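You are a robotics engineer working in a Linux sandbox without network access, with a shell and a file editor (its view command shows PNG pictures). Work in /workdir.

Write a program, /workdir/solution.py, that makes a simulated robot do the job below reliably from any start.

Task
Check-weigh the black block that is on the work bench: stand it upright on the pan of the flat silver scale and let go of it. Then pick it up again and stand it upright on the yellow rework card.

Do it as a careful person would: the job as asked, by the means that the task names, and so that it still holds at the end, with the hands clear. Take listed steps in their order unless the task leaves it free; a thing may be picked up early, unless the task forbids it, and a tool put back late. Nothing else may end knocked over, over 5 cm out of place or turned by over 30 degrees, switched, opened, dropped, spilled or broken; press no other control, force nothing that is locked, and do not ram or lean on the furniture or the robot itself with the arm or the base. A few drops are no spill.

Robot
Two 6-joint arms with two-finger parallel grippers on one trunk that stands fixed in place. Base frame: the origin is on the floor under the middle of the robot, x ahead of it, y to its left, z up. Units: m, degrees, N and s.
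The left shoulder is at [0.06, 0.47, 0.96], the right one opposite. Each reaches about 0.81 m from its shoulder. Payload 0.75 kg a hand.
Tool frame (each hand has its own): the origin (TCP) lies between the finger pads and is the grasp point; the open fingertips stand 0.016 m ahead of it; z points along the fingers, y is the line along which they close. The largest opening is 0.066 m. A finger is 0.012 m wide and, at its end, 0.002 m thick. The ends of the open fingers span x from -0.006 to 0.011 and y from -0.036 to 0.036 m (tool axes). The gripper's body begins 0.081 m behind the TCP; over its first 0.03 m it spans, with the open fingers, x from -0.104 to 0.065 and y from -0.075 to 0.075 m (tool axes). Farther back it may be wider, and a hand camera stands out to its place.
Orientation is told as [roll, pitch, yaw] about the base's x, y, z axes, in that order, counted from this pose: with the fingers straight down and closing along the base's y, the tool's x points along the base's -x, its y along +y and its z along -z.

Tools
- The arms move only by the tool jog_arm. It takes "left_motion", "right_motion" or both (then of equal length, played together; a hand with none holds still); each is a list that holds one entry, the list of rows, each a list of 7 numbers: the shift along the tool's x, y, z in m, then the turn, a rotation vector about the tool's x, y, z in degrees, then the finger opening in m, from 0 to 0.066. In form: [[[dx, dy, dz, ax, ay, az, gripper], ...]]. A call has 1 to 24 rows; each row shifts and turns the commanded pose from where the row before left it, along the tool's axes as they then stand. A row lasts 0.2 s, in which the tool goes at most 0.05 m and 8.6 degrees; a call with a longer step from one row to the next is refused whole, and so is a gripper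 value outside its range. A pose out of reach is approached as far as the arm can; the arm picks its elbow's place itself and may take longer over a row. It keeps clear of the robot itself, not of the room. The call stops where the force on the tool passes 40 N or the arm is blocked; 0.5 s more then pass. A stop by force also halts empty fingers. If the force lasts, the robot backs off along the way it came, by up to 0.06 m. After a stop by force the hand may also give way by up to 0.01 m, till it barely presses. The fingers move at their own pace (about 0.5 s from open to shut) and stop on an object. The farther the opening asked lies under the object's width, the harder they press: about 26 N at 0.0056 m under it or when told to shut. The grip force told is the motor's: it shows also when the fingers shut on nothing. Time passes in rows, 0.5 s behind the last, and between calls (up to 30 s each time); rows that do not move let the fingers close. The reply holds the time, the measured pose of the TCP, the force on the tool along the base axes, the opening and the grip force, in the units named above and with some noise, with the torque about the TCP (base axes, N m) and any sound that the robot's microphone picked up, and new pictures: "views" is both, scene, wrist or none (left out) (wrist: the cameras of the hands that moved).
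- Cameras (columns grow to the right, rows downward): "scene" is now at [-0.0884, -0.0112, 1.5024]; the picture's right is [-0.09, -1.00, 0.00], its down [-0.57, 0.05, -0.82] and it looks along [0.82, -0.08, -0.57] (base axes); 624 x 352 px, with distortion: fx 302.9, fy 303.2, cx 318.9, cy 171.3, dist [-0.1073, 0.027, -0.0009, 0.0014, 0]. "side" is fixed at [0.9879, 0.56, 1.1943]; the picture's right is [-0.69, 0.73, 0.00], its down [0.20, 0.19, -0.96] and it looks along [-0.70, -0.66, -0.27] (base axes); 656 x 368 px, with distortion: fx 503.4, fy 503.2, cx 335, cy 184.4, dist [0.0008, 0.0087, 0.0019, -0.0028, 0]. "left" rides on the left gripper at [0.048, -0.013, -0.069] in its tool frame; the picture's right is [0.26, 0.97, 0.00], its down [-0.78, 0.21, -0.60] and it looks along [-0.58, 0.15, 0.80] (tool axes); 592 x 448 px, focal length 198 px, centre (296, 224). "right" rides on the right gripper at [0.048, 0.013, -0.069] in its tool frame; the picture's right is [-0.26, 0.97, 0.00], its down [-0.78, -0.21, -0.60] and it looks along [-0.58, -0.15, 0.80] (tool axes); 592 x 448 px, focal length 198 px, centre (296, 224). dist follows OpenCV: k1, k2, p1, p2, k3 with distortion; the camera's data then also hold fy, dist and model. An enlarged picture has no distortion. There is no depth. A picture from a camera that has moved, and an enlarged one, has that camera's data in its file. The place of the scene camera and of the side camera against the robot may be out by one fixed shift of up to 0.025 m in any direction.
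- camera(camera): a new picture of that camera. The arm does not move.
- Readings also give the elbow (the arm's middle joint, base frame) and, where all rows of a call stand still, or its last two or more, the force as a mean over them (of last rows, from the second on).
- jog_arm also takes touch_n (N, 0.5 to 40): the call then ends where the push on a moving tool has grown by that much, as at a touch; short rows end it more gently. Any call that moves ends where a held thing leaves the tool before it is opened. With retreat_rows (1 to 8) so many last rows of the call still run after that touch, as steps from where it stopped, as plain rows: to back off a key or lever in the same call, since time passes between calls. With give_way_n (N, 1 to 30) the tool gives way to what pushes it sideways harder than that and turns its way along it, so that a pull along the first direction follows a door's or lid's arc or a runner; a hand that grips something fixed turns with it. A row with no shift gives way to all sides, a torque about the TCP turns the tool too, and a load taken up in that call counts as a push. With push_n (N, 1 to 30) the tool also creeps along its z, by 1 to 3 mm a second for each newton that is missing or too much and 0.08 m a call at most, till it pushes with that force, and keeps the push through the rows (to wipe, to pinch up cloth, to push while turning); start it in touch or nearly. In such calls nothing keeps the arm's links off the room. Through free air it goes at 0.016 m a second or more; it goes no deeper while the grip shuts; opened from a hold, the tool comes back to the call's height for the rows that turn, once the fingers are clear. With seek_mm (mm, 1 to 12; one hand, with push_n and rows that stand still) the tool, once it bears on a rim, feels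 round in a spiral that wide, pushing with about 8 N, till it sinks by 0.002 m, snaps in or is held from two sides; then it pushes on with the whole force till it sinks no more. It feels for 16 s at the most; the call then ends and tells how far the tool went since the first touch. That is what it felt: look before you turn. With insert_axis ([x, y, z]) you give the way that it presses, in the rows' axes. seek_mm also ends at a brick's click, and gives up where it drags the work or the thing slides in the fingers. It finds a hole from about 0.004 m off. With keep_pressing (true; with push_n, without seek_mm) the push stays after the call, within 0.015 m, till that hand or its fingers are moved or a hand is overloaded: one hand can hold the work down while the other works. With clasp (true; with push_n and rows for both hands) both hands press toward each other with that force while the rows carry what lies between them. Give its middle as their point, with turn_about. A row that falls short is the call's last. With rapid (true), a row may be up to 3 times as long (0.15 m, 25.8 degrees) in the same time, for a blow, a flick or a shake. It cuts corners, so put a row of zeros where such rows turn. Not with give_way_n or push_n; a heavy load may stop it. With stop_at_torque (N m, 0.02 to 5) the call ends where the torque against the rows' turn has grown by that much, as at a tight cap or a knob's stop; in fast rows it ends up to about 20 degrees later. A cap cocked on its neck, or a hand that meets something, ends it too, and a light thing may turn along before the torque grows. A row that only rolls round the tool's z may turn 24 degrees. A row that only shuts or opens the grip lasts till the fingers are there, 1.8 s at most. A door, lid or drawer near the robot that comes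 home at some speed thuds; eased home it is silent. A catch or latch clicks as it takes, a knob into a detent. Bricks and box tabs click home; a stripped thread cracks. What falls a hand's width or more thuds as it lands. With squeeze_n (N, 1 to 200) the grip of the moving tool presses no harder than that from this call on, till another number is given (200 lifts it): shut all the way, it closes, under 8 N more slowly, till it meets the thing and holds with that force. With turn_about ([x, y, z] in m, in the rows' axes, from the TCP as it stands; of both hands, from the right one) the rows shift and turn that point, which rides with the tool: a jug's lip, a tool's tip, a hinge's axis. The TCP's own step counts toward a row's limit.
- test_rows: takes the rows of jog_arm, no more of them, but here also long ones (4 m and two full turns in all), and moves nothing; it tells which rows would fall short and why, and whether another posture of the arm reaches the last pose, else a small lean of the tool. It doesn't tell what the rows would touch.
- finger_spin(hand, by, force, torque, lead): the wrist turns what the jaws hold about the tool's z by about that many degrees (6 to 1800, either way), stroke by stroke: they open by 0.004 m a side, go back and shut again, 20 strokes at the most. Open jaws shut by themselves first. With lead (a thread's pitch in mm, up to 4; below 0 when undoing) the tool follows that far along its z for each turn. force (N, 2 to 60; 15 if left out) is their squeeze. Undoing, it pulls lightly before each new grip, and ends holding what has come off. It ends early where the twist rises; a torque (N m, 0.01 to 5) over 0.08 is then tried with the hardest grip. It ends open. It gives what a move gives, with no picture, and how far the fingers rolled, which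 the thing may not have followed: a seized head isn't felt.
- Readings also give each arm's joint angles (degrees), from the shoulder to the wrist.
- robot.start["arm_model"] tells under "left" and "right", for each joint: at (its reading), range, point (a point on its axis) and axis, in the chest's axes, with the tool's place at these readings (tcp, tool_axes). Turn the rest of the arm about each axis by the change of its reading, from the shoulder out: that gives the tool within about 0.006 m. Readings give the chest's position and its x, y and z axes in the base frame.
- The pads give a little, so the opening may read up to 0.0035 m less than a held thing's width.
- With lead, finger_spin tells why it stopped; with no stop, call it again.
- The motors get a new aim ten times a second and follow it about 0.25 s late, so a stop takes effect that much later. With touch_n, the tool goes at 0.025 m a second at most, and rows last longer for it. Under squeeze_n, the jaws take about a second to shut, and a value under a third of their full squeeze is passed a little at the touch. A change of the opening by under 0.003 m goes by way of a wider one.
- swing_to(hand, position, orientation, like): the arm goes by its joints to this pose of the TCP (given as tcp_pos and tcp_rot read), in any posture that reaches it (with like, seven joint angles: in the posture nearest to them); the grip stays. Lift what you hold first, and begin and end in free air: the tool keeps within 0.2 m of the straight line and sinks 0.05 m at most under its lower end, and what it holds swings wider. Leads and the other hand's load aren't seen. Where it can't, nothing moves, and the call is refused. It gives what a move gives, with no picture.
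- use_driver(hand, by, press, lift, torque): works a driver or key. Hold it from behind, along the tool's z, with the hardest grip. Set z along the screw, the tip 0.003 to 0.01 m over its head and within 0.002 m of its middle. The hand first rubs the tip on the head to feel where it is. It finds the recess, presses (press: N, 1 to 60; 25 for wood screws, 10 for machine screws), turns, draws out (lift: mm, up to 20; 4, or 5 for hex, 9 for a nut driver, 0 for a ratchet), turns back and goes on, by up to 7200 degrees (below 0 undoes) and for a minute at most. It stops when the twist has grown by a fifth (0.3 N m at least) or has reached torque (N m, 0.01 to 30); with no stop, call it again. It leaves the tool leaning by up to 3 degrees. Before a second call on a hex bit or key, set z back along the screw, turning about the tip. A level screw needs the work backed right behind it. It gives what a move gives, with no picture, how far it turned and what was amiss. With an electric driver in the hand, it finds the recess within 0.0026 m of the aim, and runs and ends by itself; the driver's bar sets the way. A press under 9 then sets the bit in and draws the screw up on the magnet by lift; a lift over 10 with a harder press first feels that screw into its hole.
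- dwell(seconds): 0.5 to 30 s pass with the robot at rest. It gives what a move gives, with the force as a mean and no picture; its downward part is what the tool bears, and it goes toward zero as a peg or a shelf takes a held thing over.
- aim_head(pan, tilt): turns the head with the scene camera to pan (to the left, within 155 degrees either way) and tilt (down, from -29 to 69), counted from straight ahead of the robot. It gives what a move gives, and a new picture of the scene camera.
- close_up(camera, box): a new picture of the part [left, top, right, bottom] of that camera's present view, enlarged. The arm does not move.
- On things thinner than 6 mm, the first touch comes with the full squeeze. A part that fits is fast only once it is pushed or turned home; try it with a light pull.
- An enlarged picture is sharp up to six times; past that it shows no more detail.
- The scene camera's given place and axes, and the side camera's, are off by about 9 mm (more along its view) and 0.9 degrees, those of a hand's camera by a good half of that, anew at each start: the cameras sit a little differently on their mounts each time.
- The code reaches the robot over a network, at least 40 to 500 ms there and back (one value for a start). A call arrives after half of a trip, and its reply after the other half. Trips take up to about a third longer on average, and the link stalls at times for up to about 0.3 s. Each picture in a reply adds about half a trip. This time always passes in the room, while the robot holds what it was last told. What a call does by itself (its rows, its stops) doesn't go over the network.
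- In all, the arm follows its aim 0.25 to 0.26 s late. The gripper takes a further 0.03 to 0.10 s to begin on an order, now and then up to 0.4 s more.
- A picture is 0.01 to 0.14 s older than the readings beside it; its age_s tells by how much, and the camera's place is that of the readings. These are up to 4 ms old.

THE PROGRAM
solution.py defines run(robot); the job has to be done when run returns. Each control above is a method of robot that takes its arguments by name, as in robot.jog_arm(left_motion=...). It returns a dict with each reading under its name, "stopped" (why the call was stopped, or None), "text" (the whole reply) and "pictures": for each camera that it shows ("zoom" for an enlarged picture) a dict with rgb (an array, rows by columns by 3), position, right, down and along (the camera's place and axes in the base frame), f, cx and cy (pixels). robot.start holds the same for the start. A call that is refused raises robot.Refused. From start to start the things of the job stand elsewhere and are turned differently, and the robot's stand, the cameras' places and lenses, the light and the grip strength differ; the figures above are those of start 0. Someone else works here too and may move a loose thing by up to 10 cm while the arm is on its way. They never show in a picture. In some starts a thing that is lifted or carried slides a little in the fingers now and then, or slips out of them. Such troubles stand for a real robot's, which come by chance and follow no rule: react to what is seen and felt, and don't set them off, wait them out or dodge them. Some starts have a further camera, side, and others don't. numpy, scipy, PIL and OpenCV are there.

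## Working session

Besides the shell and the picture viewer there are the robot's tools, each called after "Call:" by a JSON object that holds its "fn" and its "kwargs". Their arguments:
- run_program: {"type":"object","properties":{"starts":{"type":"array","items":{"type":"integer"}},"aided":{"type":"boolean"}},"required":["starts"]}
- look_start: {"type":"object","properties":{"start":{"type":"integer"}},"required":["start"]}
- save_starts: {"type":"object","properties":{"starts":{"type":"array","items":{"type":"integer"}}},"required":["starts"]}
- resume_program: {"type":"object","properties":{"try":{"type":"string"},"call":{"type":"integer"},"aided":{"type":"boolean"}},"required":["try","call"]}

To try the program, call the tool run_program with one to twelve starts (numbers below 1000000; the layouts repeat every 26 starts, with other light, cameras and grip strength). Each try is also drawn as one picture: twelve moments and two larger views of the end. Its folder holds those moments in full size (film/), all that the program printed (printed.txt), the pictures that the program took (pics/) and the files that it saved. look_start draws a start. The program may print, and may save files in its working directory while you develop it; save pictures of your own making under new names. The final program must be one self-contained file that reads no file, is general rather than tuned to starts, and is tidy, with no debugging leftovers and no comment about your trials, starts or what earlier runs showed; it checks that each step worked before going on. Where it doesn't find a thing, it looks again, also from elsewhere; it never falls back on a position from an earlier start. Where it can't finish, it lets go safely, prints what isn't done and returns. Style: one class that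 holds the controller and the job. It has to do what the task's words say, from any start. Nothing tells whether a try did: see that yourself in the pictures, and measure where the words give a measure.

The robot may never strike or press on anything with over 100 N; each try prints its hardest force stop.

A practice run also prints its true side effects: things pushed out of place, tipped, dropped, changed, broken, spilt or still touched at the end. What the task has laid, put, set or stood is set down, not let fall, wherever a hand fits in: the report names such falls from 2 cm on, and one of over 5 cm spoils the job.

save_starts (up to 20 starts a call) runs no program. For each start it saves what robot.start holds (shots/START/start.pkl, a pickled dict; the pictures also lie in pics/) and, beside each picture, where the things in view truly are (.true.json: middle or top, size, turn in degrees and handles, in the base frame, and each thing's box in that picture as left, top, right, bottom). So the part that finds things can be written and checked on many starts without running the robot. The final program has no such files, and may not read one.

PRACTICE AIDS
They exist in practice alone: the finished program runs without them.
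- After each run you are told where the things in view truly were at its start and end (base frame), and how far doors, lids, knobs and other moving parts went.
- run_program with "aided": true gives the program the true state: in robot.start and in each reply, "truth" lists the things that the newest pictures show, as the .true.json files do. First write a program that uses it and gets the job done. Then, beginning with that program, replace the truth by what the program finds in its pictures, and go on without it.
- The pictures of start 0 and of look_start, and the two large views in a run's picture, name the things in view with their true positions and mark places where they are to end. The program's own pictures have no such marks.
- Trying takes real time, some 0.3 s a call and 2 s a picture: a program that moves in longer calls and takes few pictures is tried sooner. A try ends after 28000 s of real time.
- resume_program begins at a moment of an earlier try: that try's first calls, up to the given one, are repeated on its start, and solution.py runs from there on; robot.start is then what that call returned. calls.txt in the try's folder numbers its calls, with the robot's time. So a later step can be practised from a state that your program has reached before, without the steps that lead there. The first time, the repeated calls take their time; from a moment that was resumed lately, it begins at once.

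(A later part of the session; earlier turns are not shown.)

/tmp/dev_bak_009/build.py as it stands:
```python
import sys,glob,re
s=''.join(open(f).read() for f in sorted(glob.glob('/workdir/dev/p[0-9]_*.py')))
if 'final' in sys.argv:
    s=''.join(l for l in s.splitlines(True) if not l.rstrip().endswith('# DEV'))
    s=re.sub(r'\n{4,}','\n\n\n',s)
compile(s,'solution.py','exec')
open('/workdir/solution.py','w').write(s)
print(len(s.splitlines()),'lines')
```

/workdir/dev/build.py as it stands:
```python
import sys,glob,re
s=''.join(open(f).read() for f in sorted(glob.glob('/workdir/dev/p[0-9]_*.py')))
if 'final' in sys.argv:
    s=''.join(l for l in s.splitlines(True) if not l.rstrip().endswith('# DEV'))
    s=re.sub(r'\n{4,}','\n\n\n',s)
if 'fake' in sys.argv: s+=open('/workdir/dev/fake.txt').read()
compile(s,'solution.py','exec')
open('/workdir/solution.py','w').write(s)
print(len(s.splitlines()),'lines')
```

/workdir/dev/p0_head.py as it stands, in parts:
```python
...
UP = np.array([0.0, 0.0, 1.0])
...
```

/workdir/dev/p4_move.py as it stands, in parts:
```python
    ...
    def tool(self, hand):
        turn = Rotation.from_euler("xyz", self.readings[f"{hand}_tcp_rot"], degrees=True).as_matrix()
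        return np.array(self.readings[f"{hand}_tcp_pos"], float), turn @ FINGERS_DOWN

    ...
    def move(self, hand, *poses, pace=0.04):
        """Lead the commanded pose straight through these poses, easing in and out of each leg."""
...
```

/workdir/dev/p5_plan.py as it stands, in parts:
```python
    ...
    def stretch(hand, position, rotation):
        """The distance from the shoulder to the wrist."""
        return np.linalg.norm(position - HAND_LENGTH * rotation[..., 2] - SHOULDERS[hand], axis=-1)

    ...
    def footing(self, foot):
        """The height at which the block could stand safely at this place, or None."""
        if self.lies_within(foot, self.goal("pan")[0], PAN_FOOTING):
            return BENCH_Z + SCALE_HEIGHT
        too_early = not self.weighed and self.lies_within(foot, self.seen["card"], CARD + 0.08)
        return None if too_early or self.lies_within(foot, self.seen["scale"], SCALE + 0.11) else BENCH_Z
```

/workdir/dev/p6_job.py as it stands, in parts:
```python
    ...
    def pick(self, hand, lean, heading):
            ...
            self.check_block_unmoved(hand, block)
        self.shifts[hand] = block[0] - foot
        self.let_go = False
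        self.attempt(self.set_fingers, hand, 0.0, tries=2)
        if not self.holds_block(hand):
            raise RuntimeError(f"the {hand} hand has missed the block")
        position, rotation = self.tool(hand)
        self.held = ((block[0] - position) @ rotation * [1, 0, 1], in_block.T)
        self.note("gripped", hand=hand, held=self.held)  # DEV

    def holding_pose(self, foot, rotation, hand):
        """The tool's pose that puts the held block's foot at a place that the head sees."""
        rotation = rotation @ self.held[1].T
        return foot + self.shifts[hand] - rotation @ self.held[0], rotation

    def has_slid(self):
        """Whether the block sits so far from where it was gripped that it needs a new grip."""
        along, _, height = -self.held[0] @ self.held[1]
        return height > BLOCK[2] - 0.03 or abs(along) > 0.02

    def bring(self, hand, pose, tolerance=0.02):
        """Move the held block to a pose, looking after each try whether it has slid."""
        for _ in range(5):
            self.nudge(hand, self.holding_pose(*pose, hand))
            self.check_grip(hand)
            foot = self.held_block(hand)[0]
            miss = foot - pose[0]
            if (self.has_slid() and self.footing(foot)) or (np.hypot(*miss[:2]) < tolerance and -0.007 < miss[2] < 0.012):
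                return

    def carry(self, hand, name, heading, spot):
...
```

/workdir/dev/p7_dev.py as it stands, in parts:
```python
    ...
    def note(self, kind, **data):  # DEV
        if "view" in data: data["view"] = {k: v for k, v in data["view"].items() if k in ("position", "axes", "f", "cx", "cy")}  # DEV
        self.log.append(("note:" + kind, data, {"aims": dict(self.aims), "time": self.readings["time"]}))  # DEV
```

```bash
cd /workdir && cat dev/p2_vision.py dev/p3_look.py
```

```text
    # ------------------------------------------------------------ pictures

    @staticmethod
    def view_of(picture):
        """A picture with its camera's axes and the channels that things are told by."""
        rgb = cv2.GaussianBlur(picture["rgb"].astype(np.float32), (0, 0), 0.8)
        grey = rgb.mean(axis=2)
        pale = rgb[grey >= np.percentile(grey, 60)]
        red, green, blue = np.moveaxis(rgb / np.median(pale, axis=0), 2, 0)
        level = (red + green + blue) / 3 + 0.1
        yellow = (np.minimum(red, green) - blue) / level
        glare = np.clip(level - 0.95, 0, 0.5) * np.clip((rgb[..., 1] - 215) / 40, 0, 1)
        return dict(picture, axes=np.array([picture["right"], picture["down"], picture["along"]]),
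                    grey=grey, pale=float(np.median(pale)),
                    yellow=np.float32(np.where((yellow < 0.5) & (blue > 0.4), np.clip(yellow, 0, 0.3) + 0.5 * glare, 0)),
                    green=np.float32((green - (red + blue) / 2) / level))

    @staticmethod
    def without_dark(view):
        """The view with the arms and the block masked, for things that they may hide in part."""
        dark = cv2.morphologyEx(np.uint8(view["grey"] < 0.45 * view["pale"]), cv2.MORPH_OPEN, np.ones((5, 5)))
        return dict(view, hidden=cv2.dilate(dark, np.ones((7, 7))) > 0)

    @staticmethod
    def project(view, points):
        local = (np.asarray(points) - view["position"]) @ view["axes"].T
        return local[..., :2] / np.maximum(local[..., 2:], 0.005) * view["f"] + [view["cx"], view["cy"]]

    @staticmethod
    def on_level(view, ray, z):
        """Where a ray from the camera meets the height z."""
        return view["position"] + ray * (z - view["position"][2]) / ray[2]

    @staticmethod
    def sample(image, pixels):
        """The image's values at these pixels, NaN outside of it."""
        pixels = np.float32(pixels)
        return cv2.remap(image, pixels[..., 0], pixels[..., 1], cv2.INTER_LINEAR,
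                         borderMode=cv2.BORDER_CONSTANT, borderValue=np.nan)

    @classmethod
    def outline(cls, view, parts, pose, spacing=4.0):
        """Points along the silhouettes of convex parts; their outward normals and spacing in the picture."""
        points, normals, spacings = [], [], []
        for part in parts:
            placed = pose[0] + part @ pose[1].T
            pixels = cls.project(view, placed)
            ring = cv2.convexHull(np.float32(pixels), returnPoints=False)[:, 0]
            start, end = ring, np.roll(ring, -1)
            edges = pixels[end] - pixels[start]
            lengths = np.linalg.norm(edges, axis=1) + 1e-9
            ends = np.cumsum(lengths)
            step = max(spacing, ends[-1] / 200)
            along = np.arange(step / 2, ends[-1], step)
            i = np.searchsorted(ends, along)
            back = ((ends[i] - along) / lengths[i])[:, None]
            points.append(placed[start[i]] * back + placed[end[i]] * (1 - back))
            normals.append(edges[i, ::-1] * [1, -1] / lengths[i, None])
            spacings.append(np.full(len(i), step))
        return np.vstack(points), np.vstack(normals), np.concatenate(spacings)

    @staticmethod
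    def contrast(view, channel, inner, outer):
        """How plain a step from inside a thing to outside is, from 0 to 1."""
        if channel == "yellow":
            return np.clip((outer - inner) / 0.12, 0, 1)
        if channel == "edge":
            return np.clip(np.abs(outer - inner) / (0.2 * view["pale"]), 0, 1)
        dark = np.clip(2.5 - inner / (0.3 * view["pale"]), 0, 1)
        return dark * np.clip(2 * (outer - inner) / (outer + inner + 0.1 * view["pale"]), 0, 1)

    @classmethod
    def channel_image(cls, view, channel):
        image = -view["yellow"] if channel == "yellow" else view["grey"]
        return np.where(view["hidden"], np.float32(np.nan), image) if "hidden" in view else image

    @classmethod
    def scan(cls, view, parts, pose, shifts, blur):
        """The shifted pose whose silhouette best frames something dark, to within blur, and its score.

        The score is the length of outline, in pixels, that has dark inside and light outside,
        less the length that has light inside or no edge at all.
        """
        image = cls.channel_image(view, "dark")
        points, normals, lengths = cls.outline(view, parts, pose, spacing=6.0)
        gaps = np.maximum(blur * view["f"] / np.maximum((points - view["position"]) @ view["axes"][2], 0.02), 3.0)
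        pixels, offsets = cls.project(view, points + shifts[:, None]), gaps[:, None] * normals
        inner, outer = cls.sample(image, pixels - offsets), cls.sample(image, pixels + offsets)
        light, blank = np.clip(5 * inner / view["pale"] - 2.8, 0, 1), np.abs(outer - inner) < 0.025 * view["pale"]
        scores = np.nan_to_num(cls.contrast(view, "dark", inner, outer) - np.maximum(light, 0.6 * blank)) @ lengths
        best = int(np.argmax(scores))
        return (pose[0] + shifts[best], pose[1]), float(scores[best])

    @classmethod
    def best_fit(cls, view, shape, starts, slack, reaches):
        """Fit from several starts; the first one wins unless another explains more of the picture."""
        fits = [cls.fit(view, "dark", shape, pose, slack, reaches) for pose in starts]
        scores = np.array([cls.scan(view, shape, pose, np.zeros((1, 3)), 0.0)[1] for pose, _ in fits])
        scores[0] += 0.04 * abs(scores[0])
        cls.dbg = scores.round()  # DEV
        return fits[int(np.argmax(scores))]

    @classmethod
    def nearest_edges(cls, view, channel, pixels, normals, reach):
        """For each outline point: the distance to the plainest edge along its normal, and its contrast."""
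        steps = np.arange(-reach - 2.0, reach + 2.1, 0.5)
        profile = cls.sample(cls.channel_image(view, channel), pixels[:, None] + normals[:, None] * steps[:, None])
        seen = np.isfinite(profile[:, np.abs(steps) <= 3]).all(axis=1)
        plain = np.nan_to_num(cls.contrast(view, channel, profile[:, :-8], profile[:, 8:]))
        slope = np.nan_to_num(profile[:, 6:-2] - profile[:, 2:-6])
        slope = np.abs(slope) if channel == "edge" else np.maximum(slope, 0)
        steps = steps[4:-4]
        best = np.argmax(plain * np.sqrt(slope) * np.exp(-0.5 * (steps / reach) ** 2), axis=1)
        peak = slope ** 3 * (np.abs(steps - steps[best, None]) <= 1.5) + 1e-12
        offsets = (peak * steps).sum(axis=1) / peak.sum(axis=1)
        return offsets, plain[np.arange(len(best)), best] * seen, seen

    @classmethod
    def fit(cls, view, channel, parts, pose, slack, reaches=(10, 8, 6, 4, 3, 3)):
        """Move a pose till the silhouette lies on the picture's edges.

        slack holds how far it may be off: three shifts and three turns. Returns
        the pose and the share of the visible outline that lies on an edge.
        """
        slack = np.concatenate([slack[:3], np.radians(slack[3:])])
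        (position, rotation), moved, share = pose, np.zeros(6), 0.0
        for reach in reaches:
            points, normals, _ = cls.outline(view, parts, (position, rotation))
            pixels = cls.project(view, points)
            offsets, plain, seen = cls.nearest_edges(view, channel, pixels, normals, reach)
            if seen.sum() < 12:
                return pose, 0.0
            share = float(((plain > 0.25) & (np.abs(offsets) < 1.5)).sum() / seen.sum())
            nudges = [np.broadcast_to(axis, points.shape) for axis in np.eye(3)]
            nudges += [np.cross(axis, points - position) for axis in np.eye(3)]
            slopes = np.column_stack([((cls.project(view, points + 1e-5 * nudge) - pixels) * normals).sum(axis=1)
                                      for nudge in nudges]) / 1e-5
            step = np.zeros(6)
            for _ in range(6):
                weights = 0.3 * plain / (1 + ((offsets - slopes @ step) / (0.35 * reach)) ** 2) ** 2
                step = np.linalg.solve(slopes.T * weights @ slopes + np.diag(slack ** -2),
                                       slopes.T * weights @ offsets - moved / slack ** 2)
            moved += step
            position, rotation = position + step[:3], Rotation.from_rotvec(step[3:]).as_matrix() @ rotation
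        return (position, rotation), share

    @classmethod
    def top_view(cls, view, image, z, area, cell):
        """The picture as seen from straight above: rows run along x, columns along y."""
        xs, ys = (np.arange(*span, cell) for span in area)
        points = cls.grid(xs, ys, [z]).reshape(len(xs), len(ys), 3)
        return cls.sample(image, cls.project(view, points)), points

    @classmethod
    def stencil(cls, yaw, cell, centre, size, radius=0.001):
        """A top-view mask of a rounded rectangle on a thing that is turned by yaw."""
        half = int(0.16 / cell)
        corners = (cls.rounded_rectangle(size, radius) + [*centre, 0]) @ cls.turn(yaw).T
        mask = np.zeros((2 * half + 1, 2 * half + 1), np.uint8)
        cv2.fillPoly(mask, [np.int32((corners[:, 1::-1] / cell + half) * 16)], 255, cv2.LINE_AA, 4)
        return np.float32(mask) / 255

    @staticmethod
    def mean_under(image, mask):
        return cv2.filter2D(image, -1, mask / np.abs(mask).sum(), borderType=cv2.BORDER_CONSTANT)

    @classmethod
    def best_match(cls, points, yaws, score_map):
        """The pose at the highest of the top-view scores over all yaws."""
        best = (-np.inf, None)
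        for yaw in yaws:
            scores = score_map(yaw)
            at = np.unravel_index(np.argmax(scores), scores.shape)
            if scores[at] > best[0]:
                best = (float(scores[at]), (points[at], cls.turn(yaw)))
        return best

    @classmethod
    def levelled(cls, view, pose, z):
        """A fitted pose, slid along the line of sight to its known height."""
        return cls.on_level(view, pose[0] - view["position"], z), pose[1]

    @classmethod
    def find_card(cls, view, area, scale):
        """The card is told by its yellow or, where glare bleaches that, by its brightness."""
        cell, view = 0.003, cls.without_dark(view)
        top, points = cls.top_view(view, -cls.channel_image(view, "yellow"), BENCH_Z, area, cell)
        yellow = np.nan_to_num(top) * ~cls.lies_within(points, cls.levelled(view, scale, BENCH_Z), SCALE + 0.01)
        visible = np.float32(np.isfinite(top))

        def score_map(yaw):
            face = cls.stencil(yaw, cell, (0, 0), CARD)
            border = cls.stencil(yaw, cell, (0, 0), CARD + 0.03) - face
            inside = cls.mean_under(yellow, face) / (cls.mean_under(visible, face) + 0.1)
            return inside - 1.5 * cls.mean_under(yellow, border)

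        score, pose = cls.best_match(points, range(0, 180, 5), score_map)
        pose, share = cls.fit(view, "yellow", [cls.rounded_rectangle(CARD, 0.0)], pose,
                              [0.03, 0.03, 0.02, 0.5, 0.5, 10])
        cls.dbg = (score, share, pose[0][2] - BENCH_Z)  # DEV
        return cls.levelled(view, pose, BENCH_Z) if score > 0.01 and share > 0.6 else None

    @classmethod
    def find_scale(cls, view, area):
        """The scale is told by its rim, its green display and its dark button together."""
        cell, z = 0.0025, BENCH_Z + SCALE_HEIGHT
        grey, points = cls.top_view(view, view["grey"] / view["pale"], z, area, cell)
        lit = np.float32(np.nan_to_num(grey) > 0.35)
        grey = np.nan_to_num(grey, nan=1.0)
        green = np.clip(np.nan_to_num(cls.top_view(view, view["green"], z, area, cell)[0]) / 0.05, -1, 1) * lit
        across = [cv2.Sobel(grey, -1, dy, dx) / 8 for dx, dy in ((1, 0), (0, 1))]
        clear = cv2.erode(lit, np.ones((5, 5)))

        def score_map(yaw):
            cos, sin = np.cos(np.radians(yaw)), np.sin(np.radians(yaw))
            lengthwise = np.abs(across[0] * cos + across[1] * sin)
            crosswise = np.abs(across[1] * cos - across[0] * sin)
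            ridge = cv2.GaussianBlur(np.tanh((lengthwise - crosswise) / 0.02) * clear, (0, 0), 1.2)
            ends, sides = (cls.stencil(yaw, cell, (0, 0), SCALE + grow + 0.005)
                           - cls.stencil(yaw, cell, (0, 0), SCALE + grow * [1, 1] + shrink)
                           for grow, shrink in ((np.array([0, -0.04]), [-0.005, 0.005]),
                                                (np.array([-0.04, 0]), [0.005, -0.005])))
            score = cls.mean_under(ridge, ends - sides) + 0.03 * cos
            for image, (centre, size), weight in ((green, DISPLAY, 0.25), (1 - np.minimum(grey, 1.3), TARE_BUTTON, 0.3)):
                mark = cls.stencil(yaw, cell, centre, size, 0.006)
                border = cls.stencil(yaw, cell, centre, np.add(size, 0.016), 0.006) - mark
                score += weight * (cls.mean_under(image, mark) - cls.mean_under(image, border))
            return score

        score, pose = cls.best_match(points, range(0, 360, 5), score_map)
        pose, share = cls.fit(cls.without_dark(view), "edge", [cls.rounded_rectangle(SCALE, 0.018)], pose,
                              [0.03, 0.03, 0.02, 0.5, 0.5, 10], reaches=(6, 5, 4, 3, 3))
        cls.dbg = (score, share, pose[0][2] - z)  # DEV
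        return cls.levelled(view, pose, z) if score > 0.3 and share > 0.3 else None

    @classmethod
    def rims(cls, view, block):
        """The brightness, against the bench's, a little within and a little without the block's silhouette."""
        points, normals, _ = cls.outline(view, [cls.block_shape()], block)
        gaps = normals[None] * view["f"] * BLOCK[1] / 4 / np.linalg.norm(block[0] - view["position"])
        return [cls.sample(view["grey"], cls.project(view, points) + side * gaps) / view["pale"] for side in (-1, 1)]

    @classmethod
    def find_block(cls, view, area):
        """The block's pose, standing or lying, from the dark spots of its size."""
        middle = np.array([np.mean(area[0]), np.mean(area[1]), BENCH_Z])
        size = view["f"] * BLOCK[1] / np.linalg.norm(middle - view["position"])
        dark = np.float32(view["grey"] < 0.4 * view["pale"])
        spots = cv2.GaussianBlur(dark, (0, 0), 0.5 * size) - cv2.GaussianBlur(dark, (0, 0), 1.5 * size)
        peaks = np.argwhere((spots == cv2.dilate(spots, np.ones((15, 15)))) & (spots > 0.25))
        shifts = cls.grid(np.arange(-0.016, 0.017, 0.004), np.arange(-0.016, 0.017, 0.004), [0.0])
        shape, best = [cls.block_shape()], (0.0, None)
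        for row, column in sorted(peaks, key=lambda at: -spots[tuple(at)])[:5]:
            ray = np.array([column - view["cx"], row - view["cy"], view["f"]]) @ view["axes"]
            for lie, height, odds in (((0, 0), BLOCK[2], 1.0), ((0, 90), BLOCK[0], 0.7), ((90, 0), BLOCK[1], 0.8)):
                centre = cls.on_level(view, ray, BENCH_Z + height / 2)
                if not all(low <= value <= high for value, (low, high) in zip(centre, area)):
                    continue
                turns = [Rotation.from_euler("xyz", [*lie, yaw], degrees=True).as_matrix() for yaw in range(0, 180, 10)]
                trials = [cls.scan(view, shape, (centre - rotation[:, 2] * BLOCK[2] / 2, rotation), shifts, 0.004)
                          for rotation in turns]
                for pose, _ in sorted(trials, key=lambda trial: -trial[1])[:3]:
                    pose, share = cls.fit(view, "dark", shape, pose, [0.03, 0.03, 0.015, 0.5, 0.5, 15])
                    inner, outer = cls.rims(view, pose)
                    framed = np.mean((inner < 0.45) & (outer > 0.55))
                    if framed > 0.5 and share > 0.4 and (share + framed) * odds > best[0]:
                        best = ((share + framed) * odds, pose)
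        cls.dbg = best[0]  # DEV
        return best[1]

    # ------------------------------------------------------------ looking

    def face(self, pan=8, tilt=47):
        self.head = self.call("aim_head", pan=pan, tilt=tilt)["pictures"]["scene"]

    def look_at(self, area):
        """An enlarged head picture of this part of the bench, or None if it is out of view."""
        head = self.head
        local = (self.grid(*area, [BENCH_Z]) - head["position"]) @ np.array([head["right"], head["down"], head["along"]]).T
        lens = np.array([[head["f"], 0, head["cx"]], [0, head.get("fy", head["f"]), head["cy"]], [0, 0, 1]])
        pixels = cv2.projectPoints(local, np.zeros(3), np.zeros(3), lens,
                                   np.array(head.get("dist", np.zeros(5)), float))[0][:, 0]
        low, high = np.clip([pixels.min(axis=0), pixels.max(axis=0)], 0, head["rgb"].shape[1::-1])
        if (high - low).min() < 20:
            return None
        return self.view_of(self.call("close_up", camera="scene", box=[int(v) for v in (*low, *high)])["pictures"]["zoom"])

    @staticmethod
    def around(position, radius):
        return tuple((value - radius, value + radius) for value in position[:2])

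    def find(self, thing, view, area):
        if thing == "card":
            return self.find_card(view, area, self.seen["scale"])
        return self.find_scale(view, area) if thing == "scale" else self.find_block(view, area)

    def search(self, thing, area):
        view = self.look_at(area)
        return view and self.find(thing, view, area)

    def locate(self, thing):
        """Look for a thing where it last was, else all over the bench, and measure it from close up."""
        (near, far), (right, left) = WORK_AREA
        tiles = [(xs, (y - 0.24, y + 0.24)) for xs in ((near + 0.14, far + 0.04), (near - 0.04, far - 0.2))
                 for y in np.linspace(right + 0.2, left - 0.2, 3)]
        pose = self.seen.pop(thing, None)
        if pose:
            pose = self.search(thing, self.around(pose[0], 0.16))
        for pan in (None, 25, -10):
            if pose:
                break
            if pan is not None:
                self.face(pan)
            for area in [WORK_AREA] + tiles:
                glimpse = self.search(thing, area)
                pose = glimpse and self.search(thing, self.around(glimpse[0], 0.16))
                if pose:
                    break
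            if pan is not None:
                self.face()
                pose = pose and self.search(thing, self.around(pose[0], 0.16))
        if not pose:
            raise RuntimeError(f"the {thing} isn't in sight")
        if thing == "block" and self.is_standing(pose):
            pose = self.levelled(self.head, pose, BENCH_Z)
            on_scale = self.levelled(self.head, pose, BENCH_Z + SCALE_HEIGHT)
            if self.lies_within(on_scale[0], self.seen["scale"], SCALE):
                pose = on_scale
        self.seen[thing] = pose
        self.note("locate", thing=thing, pose=pose, dbg=self.dbg)  # DEV
        return pose

    @staticmethod
    def is_standing(block):
        return block[1][2, 2] > 0.9

    def goal(self, name):
        """The pose of the pan or of the card, and the patch there in which the block's middle may stand."""
        if name == "card":
            return self.seen["card"], CARD_ROOM
        position, rotation = self.seen["scale"]
        return (position + PAN_OFFSET * rotation[:, 0], rotation), PAN_ROOM

    def bare_spots(self):
        """Places between the arms where the bench is clear enough to stand the block."""
        area, cell = ((0.2, 0.68), (-0.34, 0.36)), 0.004
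        view = self.look_at(area)
        grey, points = self.top_view(view, view["grey"] / view["pale"], BENCH_Z, area, cell)
        grey = np.nan_to_num(grey)
        rough = cv2.morphologyEx(grey, cv2.MORPH_GRADIENT, np.ones((3, 3)))
        taken = (grey < 0.5) | (cv2.medianBlur(rough, 3) > 0.2)
        foot, rotation = self.seen["block"]
        behind = np.array([self.on_level(view, corner - view["position"], BENCH_Z)
                           for corner in foot + self.block_shape() @ rotation.T])
        outline = cv2.convexHull(np.int32((behind - points[0, 0])[:, 1::-1] / cell))
        taken &= cv2.dilate(cv2.fillPoly(np.zeros(taken.shape, np.uint8), [outline], 1), np.ones((7, 7))) == 0
        for thing, size in (("scale", SCALE), ("card", CARD)):
            taken |= self.lies_within(points, self.seen[thing], size + 0.02)
        room = cv2.distanceTransform(np.pad(np.uint8(~taken), 1), cv2.DIST_L2, 5)[1:-1, 1:-1] * cell
        points, room = points[::5, ::5].reshape(-1, 3), room[::5, ::5].ravel()
        self.note("bare", taken=taken, grey=grey)  # DEV
        return points[room > 0.06], room[room > 0.06]

    def calibrate(self, hand):
        """Find where a hand's camera sits, from its own fingertips against the bench."""
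        fingers, span = [FINGERTIP, FINGERTIP * [1, -1, 1]], np.arange(-0.014, 0.015, 0.002)
        best = 0.4
        for inward in (0.0, 0.1, 0.2):
            if inward:
                self.move(hand, (PARKED[hand] + [0.03, -inward * np.sign(PARKED[hand][1]), 0], FINGERS_DOWN))
            view = self.view_of(self.call("camera", camera=hand)["pictures"][hand])
            pose, _ = self.scan(view, fingers, self.tool(hand), self.grid(span, span, span), 0.0012)
            (position, rotation), share = self.fit(view, "dark", fingers, pose, [0.01] * 3 + [0.5] * 3, (6, 5, 4, 3, 3))
            self.note("calibrate", hand=hand, share=share, d=(position - self.tool(hand)[0]) @ rotation)  # DEV
            if share > best:
                best, self.mounts[hand] = share, ((view["position"] - position) @ rotation, view["axes"] @ rotation)
            if share > 0.55:
                break
        if hand not in self.mounts:
            raise RuntimeError(f"the {hand} camera doesn't show its fingertips")

    def hand_view(self, hand):
        """A hand camera's picture in the tool frame, with the fingers masked."""
        view = self.view_of(self.call("camera", camera=hand)["pictures"][hand])
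        view["position"], view["axes"] = self.mounts[hand]
        finger = FINGERTIP + [0, (self.width(hand) - OPEN) / 2, 0]
        finger[[0, 3]] += 1.6 * (finger[[0, 3]] - finger[[1, 2]])
        hidden = np.zeros(view["grey"].shape, np.uint8)
        for side in (1, -1):
            cv2.fillPoly(hidden, [np.int32(self.project(view, finger * [1, side, 1]))], 1)
        view["hidden"] = cv2.dilate(hidden, np.ones((7, 7))) > 0
        return view

    def block_by_hand(self, hand, expected, radius, turn_slack):
        """The block's pose as this arm reads it, near where it is expected."""
        view, shape, span = self.hand_view(hand), [self.block_shape()], np.arange(-radius, radius + 1e-4, 0.004)
        position, rotation = self.tool(hand)
        view.update(position=position + rotation @ view["position"], axes=view["axes"] @ rotation.T)
        heights = [-0.015, 0, 0.015] if radius > 0.02 else [0.0]
        rough, _ = self.scan(view, shape, expected, self.grid(span, span, heights), 0.004)
        fine, _ = self.scan(view, shape, rough, self.grid(*[np.arange(-0.004, 0.005, 0.002)] * 3), 0.0015)
        pose, share = self.best_fit(view, shape, [expected, rough, fine], [0.02, 0.02, 0.012] + [turn_slack] * 3,
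                                    (14, 12, 10, 8, 6, 4, 3, 3))
        self.note("by_hand", hand=hand, share=share, pose=pose, expected=expected, tool=self.tool(hand), view=view)  # DEV
        if share < 0.5:
            raise RuntimeError(f"the block isn't where the {hand} hand expects it")
        return pose

    @classmethod
    def block_in_fingers(cls, view, before):
        """The held block's pose in the tool frame; it can only slide and turn in the plane of the pads."""
        shape, slack, reaches = [cls.block_shape()], [0.006, 0.002, 0.006, 1, 3, 1], (10, 8, 6, 4, 3, 3)
        shifts = cls.grid(np.arange(-0.016, 0.017, 0.002), [-0.001, 0.001], np.arange(-0.003, 0.004, 0.002))
        turns = Rotation.from_euler("y", np.arange(-16, 17, 4)[:, None], degrees=True).as_matrix()
        starts = [before]
        for slide in np.arange(-0.008, 0.05, 0.008):
            position = before[0] - slide * before[1][:, 2]
            starts.append(max((cls.scan(view, shape, (turn @ position, turn @ before[1]), shifts @ before[1].T, 0.0015)
                               for turn in turns), key=lambda trial: trial[1])[0])
        return cls.best_fit(view, shape, starts, slack, reaches)[0]

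    def check_grip(self, hand):
        """Look how the block sits in the fingers now."""
        if not self.holds_block(hand):
            raise RuntimeError(f"the block has slipped out of the {hand} hand")
        view = self.hand_view(hand)
        before = self.held  # DEV
        position, rotation = self.block_in_fingers(view, self.held)
        lean = np.arctan2(rotation[0, 2], -rotation[2, 2])
        pose = (position * [1, 0, 1], self.hand_rotation(0, -np.degrees(lean)).T)
        if np.linalg.norm(pose[0] - self.held[0]) > 0.005 or np.linalg.norm(pose[1] - self.held[1]) > 0.09:
            self.held = pose
        self.note("in_hand", hand=hand, pose=(position, rotation), before=before, changed=self.held is pose, dbg=self.dbg, view=view, tool=self.tool(hand))  # DEV

    def shift_of(self, hand):
        """An arm's disagreement with the head; till it is measured, the other arm's stands in."""
        return self.shifts.get(hand, next(iter(self.shifts.values()), np.zeros(3)))

    def held_block(self, hand):
        """The held block's pose, as the head would see it."""
        position, rotation = self.tool(hand)
        return position + rotation @ self.held[0] - self.shifts[hand], rotation @ self.held[1]

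    def sight_held_block(self, hand, view):
        """Tie the arm's readings to where the head sees the foot of the held block."""
        expected, span = self.held_block(hand), np.arange(-0.03, 0.031, 0.003)
        foot = [np.vstack([self.rounded_rectangle(BLOCK[:2], BLOCK_ROUNDING, z) for z in (0.0, 0.035)])]
        pose, _ = self.scan(view, foot, expected, self.grid(span, span, [0.0]), 0.003)
        pose, share = self.fit(view, "dark", foot, pose, [0.02, 0.02, 0.01, 2, 2, 5])
        self.note("held", hand=hand, share=share, pose=self.levelled(view, pose, expected[0][2]), expected=expected[0], view=view, raw=pose)  # DEV
        if share > 0.35:
            self.shifts[hand] = self.shifts[hand] + expected[0] - self.levelled(view, pose, expected[0][2])[0]

    def check_block_unmoved(self, hand, block):
        """Make sure that the block, as a hand finds it, is still where the head saw it.

        Else its move would pass for the disagreement of head and arm. It has moved if the two
        disagree by more than they can, or if the bench now shows where it was.
        """
        seen = self.seen["block"]
        disagreement = np.hypot(*(block[0] - seen[0] - self.shift_of(hand))[:2])
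        inner, _ = self.rims(self.look_at(self.around(seen[0], 0.16)), seen)
        self.note("unmoved", d=disagreement, light=float(np.mean(inner > 0.65)))  # DEV
        if disagreement > (0.03 if self.shifts else 0.045) or np.mean(inner > 0.65) > 0.08:
            raise RuntimeError("the block seems to have been moved")

    def check_in_place(self, thing):
        """Make sure that the scale or the card, as far as the arm leaves it in view, is where it was."""
        channel, shape = (("yellow", self.rounded_rectangle(CARD, 0.0)) if thing == "card"
                          else ("edge", self.rounded_rectangle(SCALE, 0.018)))
        before, area = self.seen[thing], self.around(self.seen[thing][0], 0.16)
        view = self.look_at(area)
        masked = self.without_dark(view)
        slack, reaches = [0.005, 0.005, 0.01, 0.5, 0.5, 2], (6, 4, 3, 3)
        share = self.fit(masked, channel, [shape], before, slack, reaches)[1]
        found = self.find(thing, view, area) if share < 0.6 else None
        self.note("stays", thing=thing, share=share, pose=found or before, was=before, found=found is not None, dbg=self.dbg)  # DEV
        if found and np.linalg.norm(found[0] - before[0]) > 0.015:
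            if self.fit(masked, channel, [shape], found, slack, reaches)[1] > share + 0.15:
                self.seen[thing] = found
                raise RuntimeError(f"the {thing} has been moved")
        return view
```

```bash
cd /workdir && python3 - <<'EOF'
p='dev/p6_job.py'
s=open(p).read()
s=s.replace('''        self.note("gripped", hand=hand, held=self.held)  # DEV

''','''        self.note("gripped", hand=hand, held=self.held)  # DEV
        self.lift(hand)

    def lift(self, hand):
        """Raise the commanded pose, unturned, till the hand follows; the load and the joints' friction hold it back at first."""
        start = self.tool(hand)[0][2]
        for _ in range(7):
            self.move(hand, (self.aims[hand][0] + 0.009 * UP, self.aims[hand][1]), pace=0.006)
            self.note("lift", rise=self.tool(hand)[0][2] - start, lag=self.aims[hand][0] - self.tool(hand)[0], stretch=self.stretch(hand, *self.aims[hand]))  # DEV
            if self.tool(hand)[0][2] > start + 0.008:
                return
        raise RuntimeError(f"the {hand} arm can't lift the block")

''')
s=s.replace('''            if (self.has_slid() and self.footing(foot)) or (np.hypot(*miss[:2]) < tolerance and -0.007 < miss[2] < 0.012):
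                return
''','''            self.note("bring", miss=miss, tolerance=tolerance, k=_)  # DEV
            if (self.has_slid() and self.footing(foot)) or (np.hypot(*miss[:2]) < tolerance and -0.007 < miss[2] < 0.012):
                return
        if miss[2] < -0.014:
            raise RuntimeError(f"the {hand} arm can't keep the block up")
''')
open(p,'w').write(s)
EOF
python3 dev/build.py; cat dev/an.py | head -80; ls runs | tail -30
```

```text
990 lines
import pickle,sys,glob,numpy as np
from scipy.spatial.transform import Rotation as Rot
np.set_printoptions(precision=1,suppress=True)
def load(d):
    L=pickle.load(open(d+'/log.pkl','rb')); return L
def tr(r):
    t=r.get('truth') or []
    return t['things'] if isinstance(t,dict) else t
def yaw(R): return np.degrees(np.arctan2(R[1,0],R[0,0]))
def show(d,verbose):
    L=load(d); T={}; k=0; print('==',d)
    for n,a,r in L:
        if not n.startswith('note'):
            if n!='start': k+=1
            for x in tr(r): T[x['name']]=x
            if r.get('stopped'): print(k,'STOP',r['stopped'])
            if verbose>1 and n in('jog_arm','swing_to'):
                h='left' if ('left_motion' in a or a.get('hand')=='left') else 'right'
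                print(k,n,h,len(a[h+'_motion'][0]) if n=='jog_arm' else '',r[h+'_tcp_pos'],r[h+'_tcp_rot'],r[h+'_grip_width'],r[h+'_ft_force'],[l for l in r['text'].splitlines() if 'sound' in l or 'heard' in l])
            continue
        n=n[5:]; b=T.get('black block'); B=f"B {b['centre']} {b['yaw']} t{b['tilt']}" if b else ''
        if n=='locate':
            if verbose: print(k,n,a['thing'],(a['pose'][0]).round(3).tolist(),'%.0f'%yaw(a['pose'][1]),'up %.2f'%a['pose'][1][2,2],np.round(a['dbg'],2).tolist())
        elif n=='by_hand':
            p,R=a['pose']; t,Rt=a['tool']; g=p+.045*R[:,2]
            if verbose: print(k,n,'sh %.2f'%a['share'],'grip in tool',(g-t)@Rt*1000,'jump',(p-a['expected'][0])@R*1000,np.degrees(Rot.from_matrix(a['expected'][1].T@R).as_rotvec()),B)
        elif n=='held':
            if verbose: print(k,n,'sh %.2f'%a['share'],'corr',(a['pose'][0]-a['expected'])*1000,'rawdz %.0f'%((a['raw'][0][2]-a['expected'][2])*1000),B)
        elif n=='in_hand':
            p,R=a['pose']; g=-p@R*1000; rot=np.degrees(Rot.from_matrix(a['before'][1].T@R).as_rotvec())
            if verbose or a['changed']: print(k,n,'CHG' if a['changed'] else '',np.round(a['dbg'],2).tolist(),'tcp in block',g,'rot',rot,'tool',a['tool'][0].round(3).tolist(),B,'foot %.0f'%(b['foot_top_z'][0]*1000-850) if b else '')
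        elif n=='stays':
            if verbose: print(k,n,a['thing'],'sh %.2f'%a['share'],(a['pose'][0]-a['was'][0])*1000,a.get('found'))
        elif n=='lower':
            if verbose: print(k,n,'dz %.1f lag %.1f'%(a['dz']*1000,a['lag']*1000),a['stalled'],a['f'])
        elif n=='bare': pass
        elif n=='calibrate':
            if verbose: print(k,n,a['hand'],'%.2f'%a['share'],a['d']*1000)
        elif n=='gripped': print(k,n,a['hand'],a['held'][0]*1000,B)
        else: print(k,n,{x:(np.round(y,3).tolist() if isinstance(y,(np.ndarray,float)) else y) for x,y in a.items() if x!='carry'},[(np.round(c,2).tolist() if not isinstance(c,str) and c is not None else c) for c in a['carry']] if 'carry' in a else '',B)
if __name__=='__main__':
    v=int(sys.argv[1])
    for d in sys.argv[2:]: show(d,v)
008_start2
008_start5
008_start7
008_start8
009_start1
009_start13
009_start15
009_start3
009_start5
009_start8
010_start113
010_start140
010_start167
010_start194
010_start222
010_start250
010_start277
010_start304
010_start331
010_start358
010_start386
010_start413
011_start140
011_start414
011_start441
011_start468
011_start498
011_start524
012_start441
013_start441
```

Call:
{"fn": "run_program", "kwargs": {"starts": [1013,1012,1001,1003,1010,993], "aided": true}}

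```text
start 1013: the program ran to its end; ended at 195 s after 183 calls; force stops 0; side effects: none; picture: runs/014_start1013/film.png
truly, at the start (base frame, m): black block middle [0.34, 0.128, 0.898], turned 163.0 degrees; parts scale pan top [0.548, 0.212, 0.868], turned -90.0 degrees; rework card middle [0.575, -0.022, 0.85], turned -132.0 degrees; parts scale tare button middle [0.444, 0.157, 0.869], slid to -0.0 (shut 0.0, open 0.002); parts scale middle [0.53, 0.212, 0.859], turned -90.0 degrees
truly, at the end (base frame, m): black block middle [0.575, -0.02, 0.898], turned 50.0 degrees; parts scale pan top [0.548, 0.212, 0.868], turned -90.0 degrees; rework card middle [0.575, -0.022, 0.85], turned -132.0 degrees; oil cup middle [0.61, -0.57, 0.885], turned -90.0 degrees; parts scale middle [0.53, 0.212, 0.859], turned -90.0 degrees; plug gauge middle [0.626, 0.567, 0.856], turned -78.0 degrees; parts scale tare button middle [0.444, 0.157, 0.869], slid to -0.0 (shut 0.0, open 0.002); stop button middle [0.725, -0.42, 0.943], slid to -0.0 (shut 0.0, open 0.004); reset button middle [0.725, -0.515, 0.943], slid to -0.0 (shut 0.0, open 0.004); line start button middle [0.725, -0.325, 0.943], slid to -0.0 (shut 0.0, open 0.004); emergency stop button middle [0.725, -0.612, 0.965], slid to 0.0 (shut 0.0, open 0.007)
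truly, parts that move: parts scale tare button slides from 0 (shut) to 2 (open) mm: -0 at the start, -0 to -0 on the way, -0 at the end; stop button slides from 0 (shut) to 4 (open) mm: -0 at the start, -0 to -0 on the way, -0 at the end; reset button slides from 0 (shut) to 4 (open) mm: -0 at the start, -0 to -0 on the way, -0 at the end; line start button slides from 0 (shut) to 4 (open) mm: -0 at the start, -0 to -0 on the way, -0 at the end; emergency stop button slides from 0 (shut) to 7 (open) mm: 0 at the start, 0 to 0 on the way, 0 at the end; far belt button slides from 0 (shut) to 4 (open) mm: -0 at the start, -0 to -0 on the way, -0 at the end; line direction switch turns from -40 (shut) to 40 (open) degrees: -40 at the start, -40 to -40 on the way, -40 at the end
the block has slid in the left hand
Done: the block was stood on the scale and now stands on the rework card.

start 1012: the program ran to its end; ended at 262 s after 251 calls; force stops 0; side effects: none; picture: runs/014_start1012/film.png
truly, at the start (base frame, m): black block middle [0.43, -0.156, 0.898], turned -74.0 degrees; parts scale pan top [0.598, 0.126, 0.868], turned -90.0 degrees; rework card middle [0.602, -0.053, 0.85], turned -100.0 degrees; parts scale tare button middle [0.494, 0.071, 0.869], slid to -0.0 (shut 0.0, open 0.002); parts scale middle [0.58, 0.126, 0.859], turned -90.0 degrees
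truly, at the end (base frame, m): black block middle [0.604, -0.05, 0.898], turned -133.0 degrees; parts scale pan top [0.598, 0.126, 0.868], turned -90.0 degrees; rework card middle [0.602, -0.053, 0.85], turned -100.0 degrees; oil cup middle [0.66, -0.57, 0.885], turned -90.0 degrees; plug gauge middle [0.676, 0.481, 0.856], turned -78.0 degrees; stop button middle [0.775, -0.42, 0.943], slid to -0.0 (shut 0.0, open 0.004); reset button middle [0.775, -0.515, 0.943], slid to -0.0 (shut 0.0, open 0.004)
truly, parts that move: parts scale tare button slides from 0 (shut) to 2 (open) mm: -0 at the start, -0 to -0 on the way, -0 at the end; stop button slides from 0 (shut) to 4 (open) mm: -0 at the start, -0 to -0 on the way, -0 at the end; reset button slides from 0 (shut) to 4 (open) mm: -0 at the start, -0 to -0 on the way, -0 at the end; line start button slides from 0 (shut) to 4 (open) mm: -0 at the start, -0 to -0 on the way, -0 at the end; far belt button slides from 0 (shut) to 4 (open) mm: -0 at the start, -0 to -0 on the way, -0 at the end
Done: the block was stood on the scale and now stands on the rework card.

start 1001: the program ran to its end; ended at 291 s after 227 calls; force stops 0; side effects: none; picture: runs/014_start1001/film.png
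truly, at the start (base frame, m): black block middle [0.459, -0.083, 0.898], turned -69.0 degrees; parts scale pan top [0.586, 0.13, 0.868], turned -90.0 degrees; rework card middle [0.645, -0.091, 0.85], turned 29.0 degrees; parts scale tare button middle [0.482, 0.075, 0.869], slid to -0.0 (shut 0.0, open 0.002); parts scale middle [0.568, 0.13, 0.859], turned -90.0 degrees; pivot bush middle [0.678, -0.308, 0.863], turned -50.0 degrees
truly, at the end (base frame, m): black block middle [0.636, -0.087, 0.898], turned -148.0 degrees; parts scale pan top [0.586, 0.13, 0.868], turned -90.0 degrees; rework card middle [0.645, -0.091, 0.85], turned 29.0 degrees; line start button middle [0.725, -0.475, 0.943], slid to -0.0 (shut 0.0, open 0.004); plug gauge middle [0.664, 0.485, 0.856], turned -78.0 degrees; pivot bush middle [0.677, -0.353, 0.864], turned -76.0 degrees; pivot bush middle [0.652, -0.292, 0.863], turned -90.0 degrees; stop button middle [0.725, -0.57, 0.943], slid to -0.0 (shut 0.0, open 0.004); pivot bush middle [0.678, -0.308, 0.863], turned -50.0 degrees; oil cup middle [0.61, -0.72, 0.885], turned -90.0 degrees; parts bin middle [0.71, -0.32, 0.885], turned -90.0 degrees; pivot bush middle [0.724, -0.339, 0.864], turned 34.0 degrees; reset button middle [0.725, -0.665, 0.943], slid to -0.0 (shut 0.0, open 0.004)
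truly, parts that move: parts scale tare button slides from 0 (shut) to 2 (open) mm: -0 at the start, -0 to -0 on the way, -0 at the end; line start button slides from 0 (shut) to 4 (open) mm: -0 at the start, -0 to -0 on the way, -0 at the end; stop button slides from 0 (shut) to 4 (open) mm: -0 at the start, -0 to -0 on the way, -0 at the end; reset button slides from 0 (shut) to 4 (open) mm: -0 at the start, -0 to -0 on the way, -0 at the end; far belt button slides from 0 (shut) to 4 (open) mm: -0 at the start, -0 to -0 on the way, -0 at the end
Done: the block was stood on the scale and now stands on the rework card.

start 1003: the program ran to its end; ended at 174 s after 164 calls; force stops 0; side effects: none; picture: runs/014_start1003/film.png
truly, at the start (base frame, m): black block middle [0.255, 0.137, 0.898], turned -94.0 degrees; parts scale pan top [0.458, 0.18, 0.868], turned -90.0 degrees; rework card middle [0.562, -0.043, 0.85], turned 149.0 degrees; parts scale tare button middle [0.354, 0.125, 0.869], slid to -0.0 (shut 0.0, open 0.002); parts scale middle [0.44, 0.18, 0.859], turned -90.0 degrees; pivot bush middle [0.602, -0.242, 0.863], turned -90.0 degrees; pivot bush middle [0.598, -0.272, 0.863], turned -70.0 degrees
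truly, at the end (base frame, m): black block middle [0.568, -0.038, 0.898], turned -140.0 degrees; parts scale pan top [0.458, 0.18, 0.868], turned -90.0 degrees; rework card middle [0.562, -0.043, 0.85], turned 149.0 degrees; plug gauge middle [0.536, 0.535, 0.856], turned -78.0 degrees; line start button middle [0.675, -0.425, 0.943], slid to -0.0 (shut 0.0, open 0.004); stop button middle [0.675, -0.52, 0.943], slid to -0.0 (shut 0.0, open 0.004); oil cup middle [0.56, -0.67, 0.885], turned -90.0 degrees; parts scale middle [0.44, 0.18, 0.859], turned -90.0 degrees; pivot bush middle [0.598, -0.272, 0.863], turned -70.0 degrees; pivot bush middle [0.627, -0.303, 0.864], turned -76.0 degrees; reset button middle [0.675, -0.615, 0.943], slid to -0.0 (shut 0.0, open 0.004); pivot bush middle [0.602, -0.242, 0.863], turned -90.0 degrees; parts scale tare button middle [0.354, 0.125, 0.869], slid to -0.0 (shut 0.0, open 0.002); pivot bush middle [0.628, -0.258, 0.863], turned -50.0 degrees; parts bin middle [0.66, -0.27, 0.885], turned -90.0 degrees; pivot bush middle [0.674, -0.29, 0.864], turned 34.0 degrees
truly, parts that move: parts scale tare button slides from 0 (shut) to 2 (open) mm: -0 at the start, -0 to -0 on the way, -0 at the end; line start button slides from 0 (shut) to 4 (open) mm: -0 at the start, -0 to -0 on the way, -0 at the end; stop button slides from 0 (shut) to 4 (open) mm: -0 at the start, -0 to -0 on the way, -0 at the end; reset button slides from 0 (shut) to 4 (open) mm: -0 at the start, -0 to -0 on the way, -0 at the end; emergency stop button slides from 0 (shut) to 7 (open) mm: 0 at the start, 0 to 0 on the way, 0 at the end; far belt button slides from 0 (shut) to 4 (open) mm: -0 at the start, -0 to -0 on the way, -0 at the end
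Done: the block was stood on the scale and now stands on the rework card.

start 1010: the program ran to its end; ended at 292 s after 242 calls; force stops 0; side effects: none; picture: runs/014_start1010/film.png
truly, at the start (base frame, m): black block middle [0.361, -0.078, 0.898], turned -23.0 degrees; parts scale pan top [0.498, 0.219, 0.868], turned -90.0 degrees; rework card middle [0.577, -0.082, 0.85], turned -35.0 degrees; parts scale tare button middle [0.394, 0.164, 0.869], slid to -0.0 (shut 0.0, open 0.002); parts scale middle [0.48, 0.219, 0.859], turned -90.0 degrees; pivot bush middle [0.602, -0.242, 0.863], turned -90.0 degrees; pivot bush middle [0.598, -0.272, 0.863], turned -70.0 degrees; pivot bush middle [0.628, -0.258, 0.863], turned -50.0 degrees; pivot bush middle [0.627, -0.303, 0.864], turned -76.0 degrees; parts bin middle [0.66, -0.27, 0.885], turned -90.0 degrees; pivot bush middle [0.674, -0.29, 0.864], turned 34.0 degrees
truly, at the end (base frame, m): black block middle [0.584, -0.079, 0.898], turned -147.0 degrees; parts scale pan top [0.498, 0.219, 0.868], turned -90.0 degrees; rework card middle [0.577, -0.082, 0.85], turned -35.0 degrees; line start button middle [0.675, -0.425, 0.943], slid to -0.0 (shut 0.0, open 0.004); plug gauge middle [0.576, 0.574, 0.856], turned -78.0 degrees; parts scale middle [0.48, 0.219, 0.859], turned -90.0 degrees; stop button middle [0.675, -0.52, 0.943], slid to -0.0 (shut 0.0, open 0.004); oil cup middle [0.56, -0.67, 0.885], turned -90.0 degrees; parts scale tare button middle [0.394, 0.164, 0.869], slid to -0.0 (shut 0.0, open 0.002); pivot bush middle [0.598, -0.272, 0.863], turned -70.0 degrees; pivot bush middle [0.627, -0.303, 0.864], turned -76.0 degrees; reset button middle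 [0.675, -0.615, 0.943], slid to -0.0 (shut 0.0, open 0.004); pivot bush middle [0.602, -0.242, 0.863], turned -90.0 degrees; pivot bush middle [0.628, -0.258, 0.863], turned -50.0 degrees; parts bin middle [0.66, -0.27, 0.885], turned -90.0 degrees; pivot bush middle [0.674, -0.29, 0.864], turned 34.0 degrees
truly, parts that move: parts scale tare button slides from 0 (shut) to 2 (open) mm: -0 at the start, -0 to -0 on the way, -0 at the end; line start button slides from 0 (shut) to 4 (open) mm: -0 at the start, -0 to -0 on the way, -0 at the end; stop button slides from 0 (shut) to 4 (open) mm: -0 at the start, -0 to -0 on the way, -0 at the end; emergency stop button slides from 0 (shut) to 7 (open) mm: 0 at the start, 0 to 0 on the way, 0 at the end; reset button slides from 0 (shut) to 4 (open) mm: -0 at the start, -0 to -0 on the way, -0 at the end; far belt button slides from 0 (shut) to 4 (open) mm: -0 at the start, -0 to -0 on the way, -0 at the end; line direction switch turns from -40 (shut) to 40 (open) degrees: -40 at the start, -40 to -40 on the way, -40 at the end
the block has slid in the left hand
Done: the block was stood on the scale and now stands on the rework card.

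start 993: the program ran to its end; ended at 232 s after 191 calls; force stops 0; side effects: none; picture: runs/014_start993/film.png
truly, at the start (base frame, m): black block middle [0.31, 0.006, 0.898], turned -157.0 degrees; parts scale pan top [0.537, 0.23, 0.868], turned -90.0 degrees; rework card middle [0.464, -0.069, 0.85], turned -21.0 degrees; parts scale tare button middle [0.433, 0.175, 0.869], slid to -0.0 (shut 0.0, open 0.002); parts scale middle [0.519, 0.23, 0.859], turned -90.0 degrees; pivot bush middle [0.602, -0.192, 0.863], turned -90.0 degrees; pivot bush middle [0.628, -0.208, 0.863], turned -50.0 degrees; pivot bush middle [0.627, -0.253, 0.864], turned -76.0 degrees
truly, at the end (base frame, m): black block middle [0.469, -0.075, 0.898], turned -46.0 degrees; parts scale pan top [0.537, 0.23, 0.868], turned -90.0 degrees; rework card middle [0.464, -0.069, 0.85], turned -21.0 degrees; oil cup middle [0.56, -0.62, 0.885], turned -90.0 degrees; stop button middle [0.675, -0.47, 0.943], slid to -0.0 (shut 0.0, open 0.004); line start button middle [0.675, -0.375, 0.943], slid to -0.0 (shut 0.0, open 0.004); parts scale middle [0.519, 0.23, 0.859], turned -90.0 degrees; parts scale tare button middle [0.433, 0.175, 0.869], slid to -0.0 (shut 0.0, open 0.002); reset button middle [0.675, -0.565, 0.943], slid to -0.0 (shut 0.0, open 0.004); plug gauge middle [0.615, 0.585, 0.856], turned -78.0 degrees; emergency stop button middle [0.675, -0.662, 0.965], slid to 0.0 (shut 0.0, open 0.007); pivot bush middle [0.598, -0.222, 0.863], turned -70.0 degrees; pivot bush middle [0.627, -0.253, 0.864], turned -76.0 degrees; pivot bush middle [0.602, -0.192, 0.863], turned -90.0 degrees; pivot bush middle [0.628, -0.208, 0.863], turned -50.0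 degrees; near belt button middle [0.765, -0.47, 0.943], slid to -0.0 (shut 0.0, open 0.004)
truly, parts that move: parts scale tare button slides from 0 (shut) to 2 (open) mm: -0 at the start, -0 to -0 on the way, -0 at the end; stop button slides from 0 (shut) to 4 (open) mm: -0 at the start, -0 to -0 on the way, -0 at the end; line start button slides from 0 (shut) to 4 (open) mm: -0 at the start, -0 to -0 on the way, -0 at the end; reset button slides from 0 (shut) to 4 (open) mm: -0 at the start, -0 to -0 on the way, -0 at the end; emergency stop button slides from 0 (shut) to 7 (open) mm: 0 at the start, 0 to 0 on the way, 0 at the end; near belt button slides from 0 (shut) to 4 (open) mm: -0 at the start, -0 to -0 on the way, -0 at the end; far belt button slides from 0 (shut) to 4 (open) mm: -0 at the start, -0 to -0 on the way, -0 at the end
Done: the block was stood on the scale and now stands on the rework card.
```

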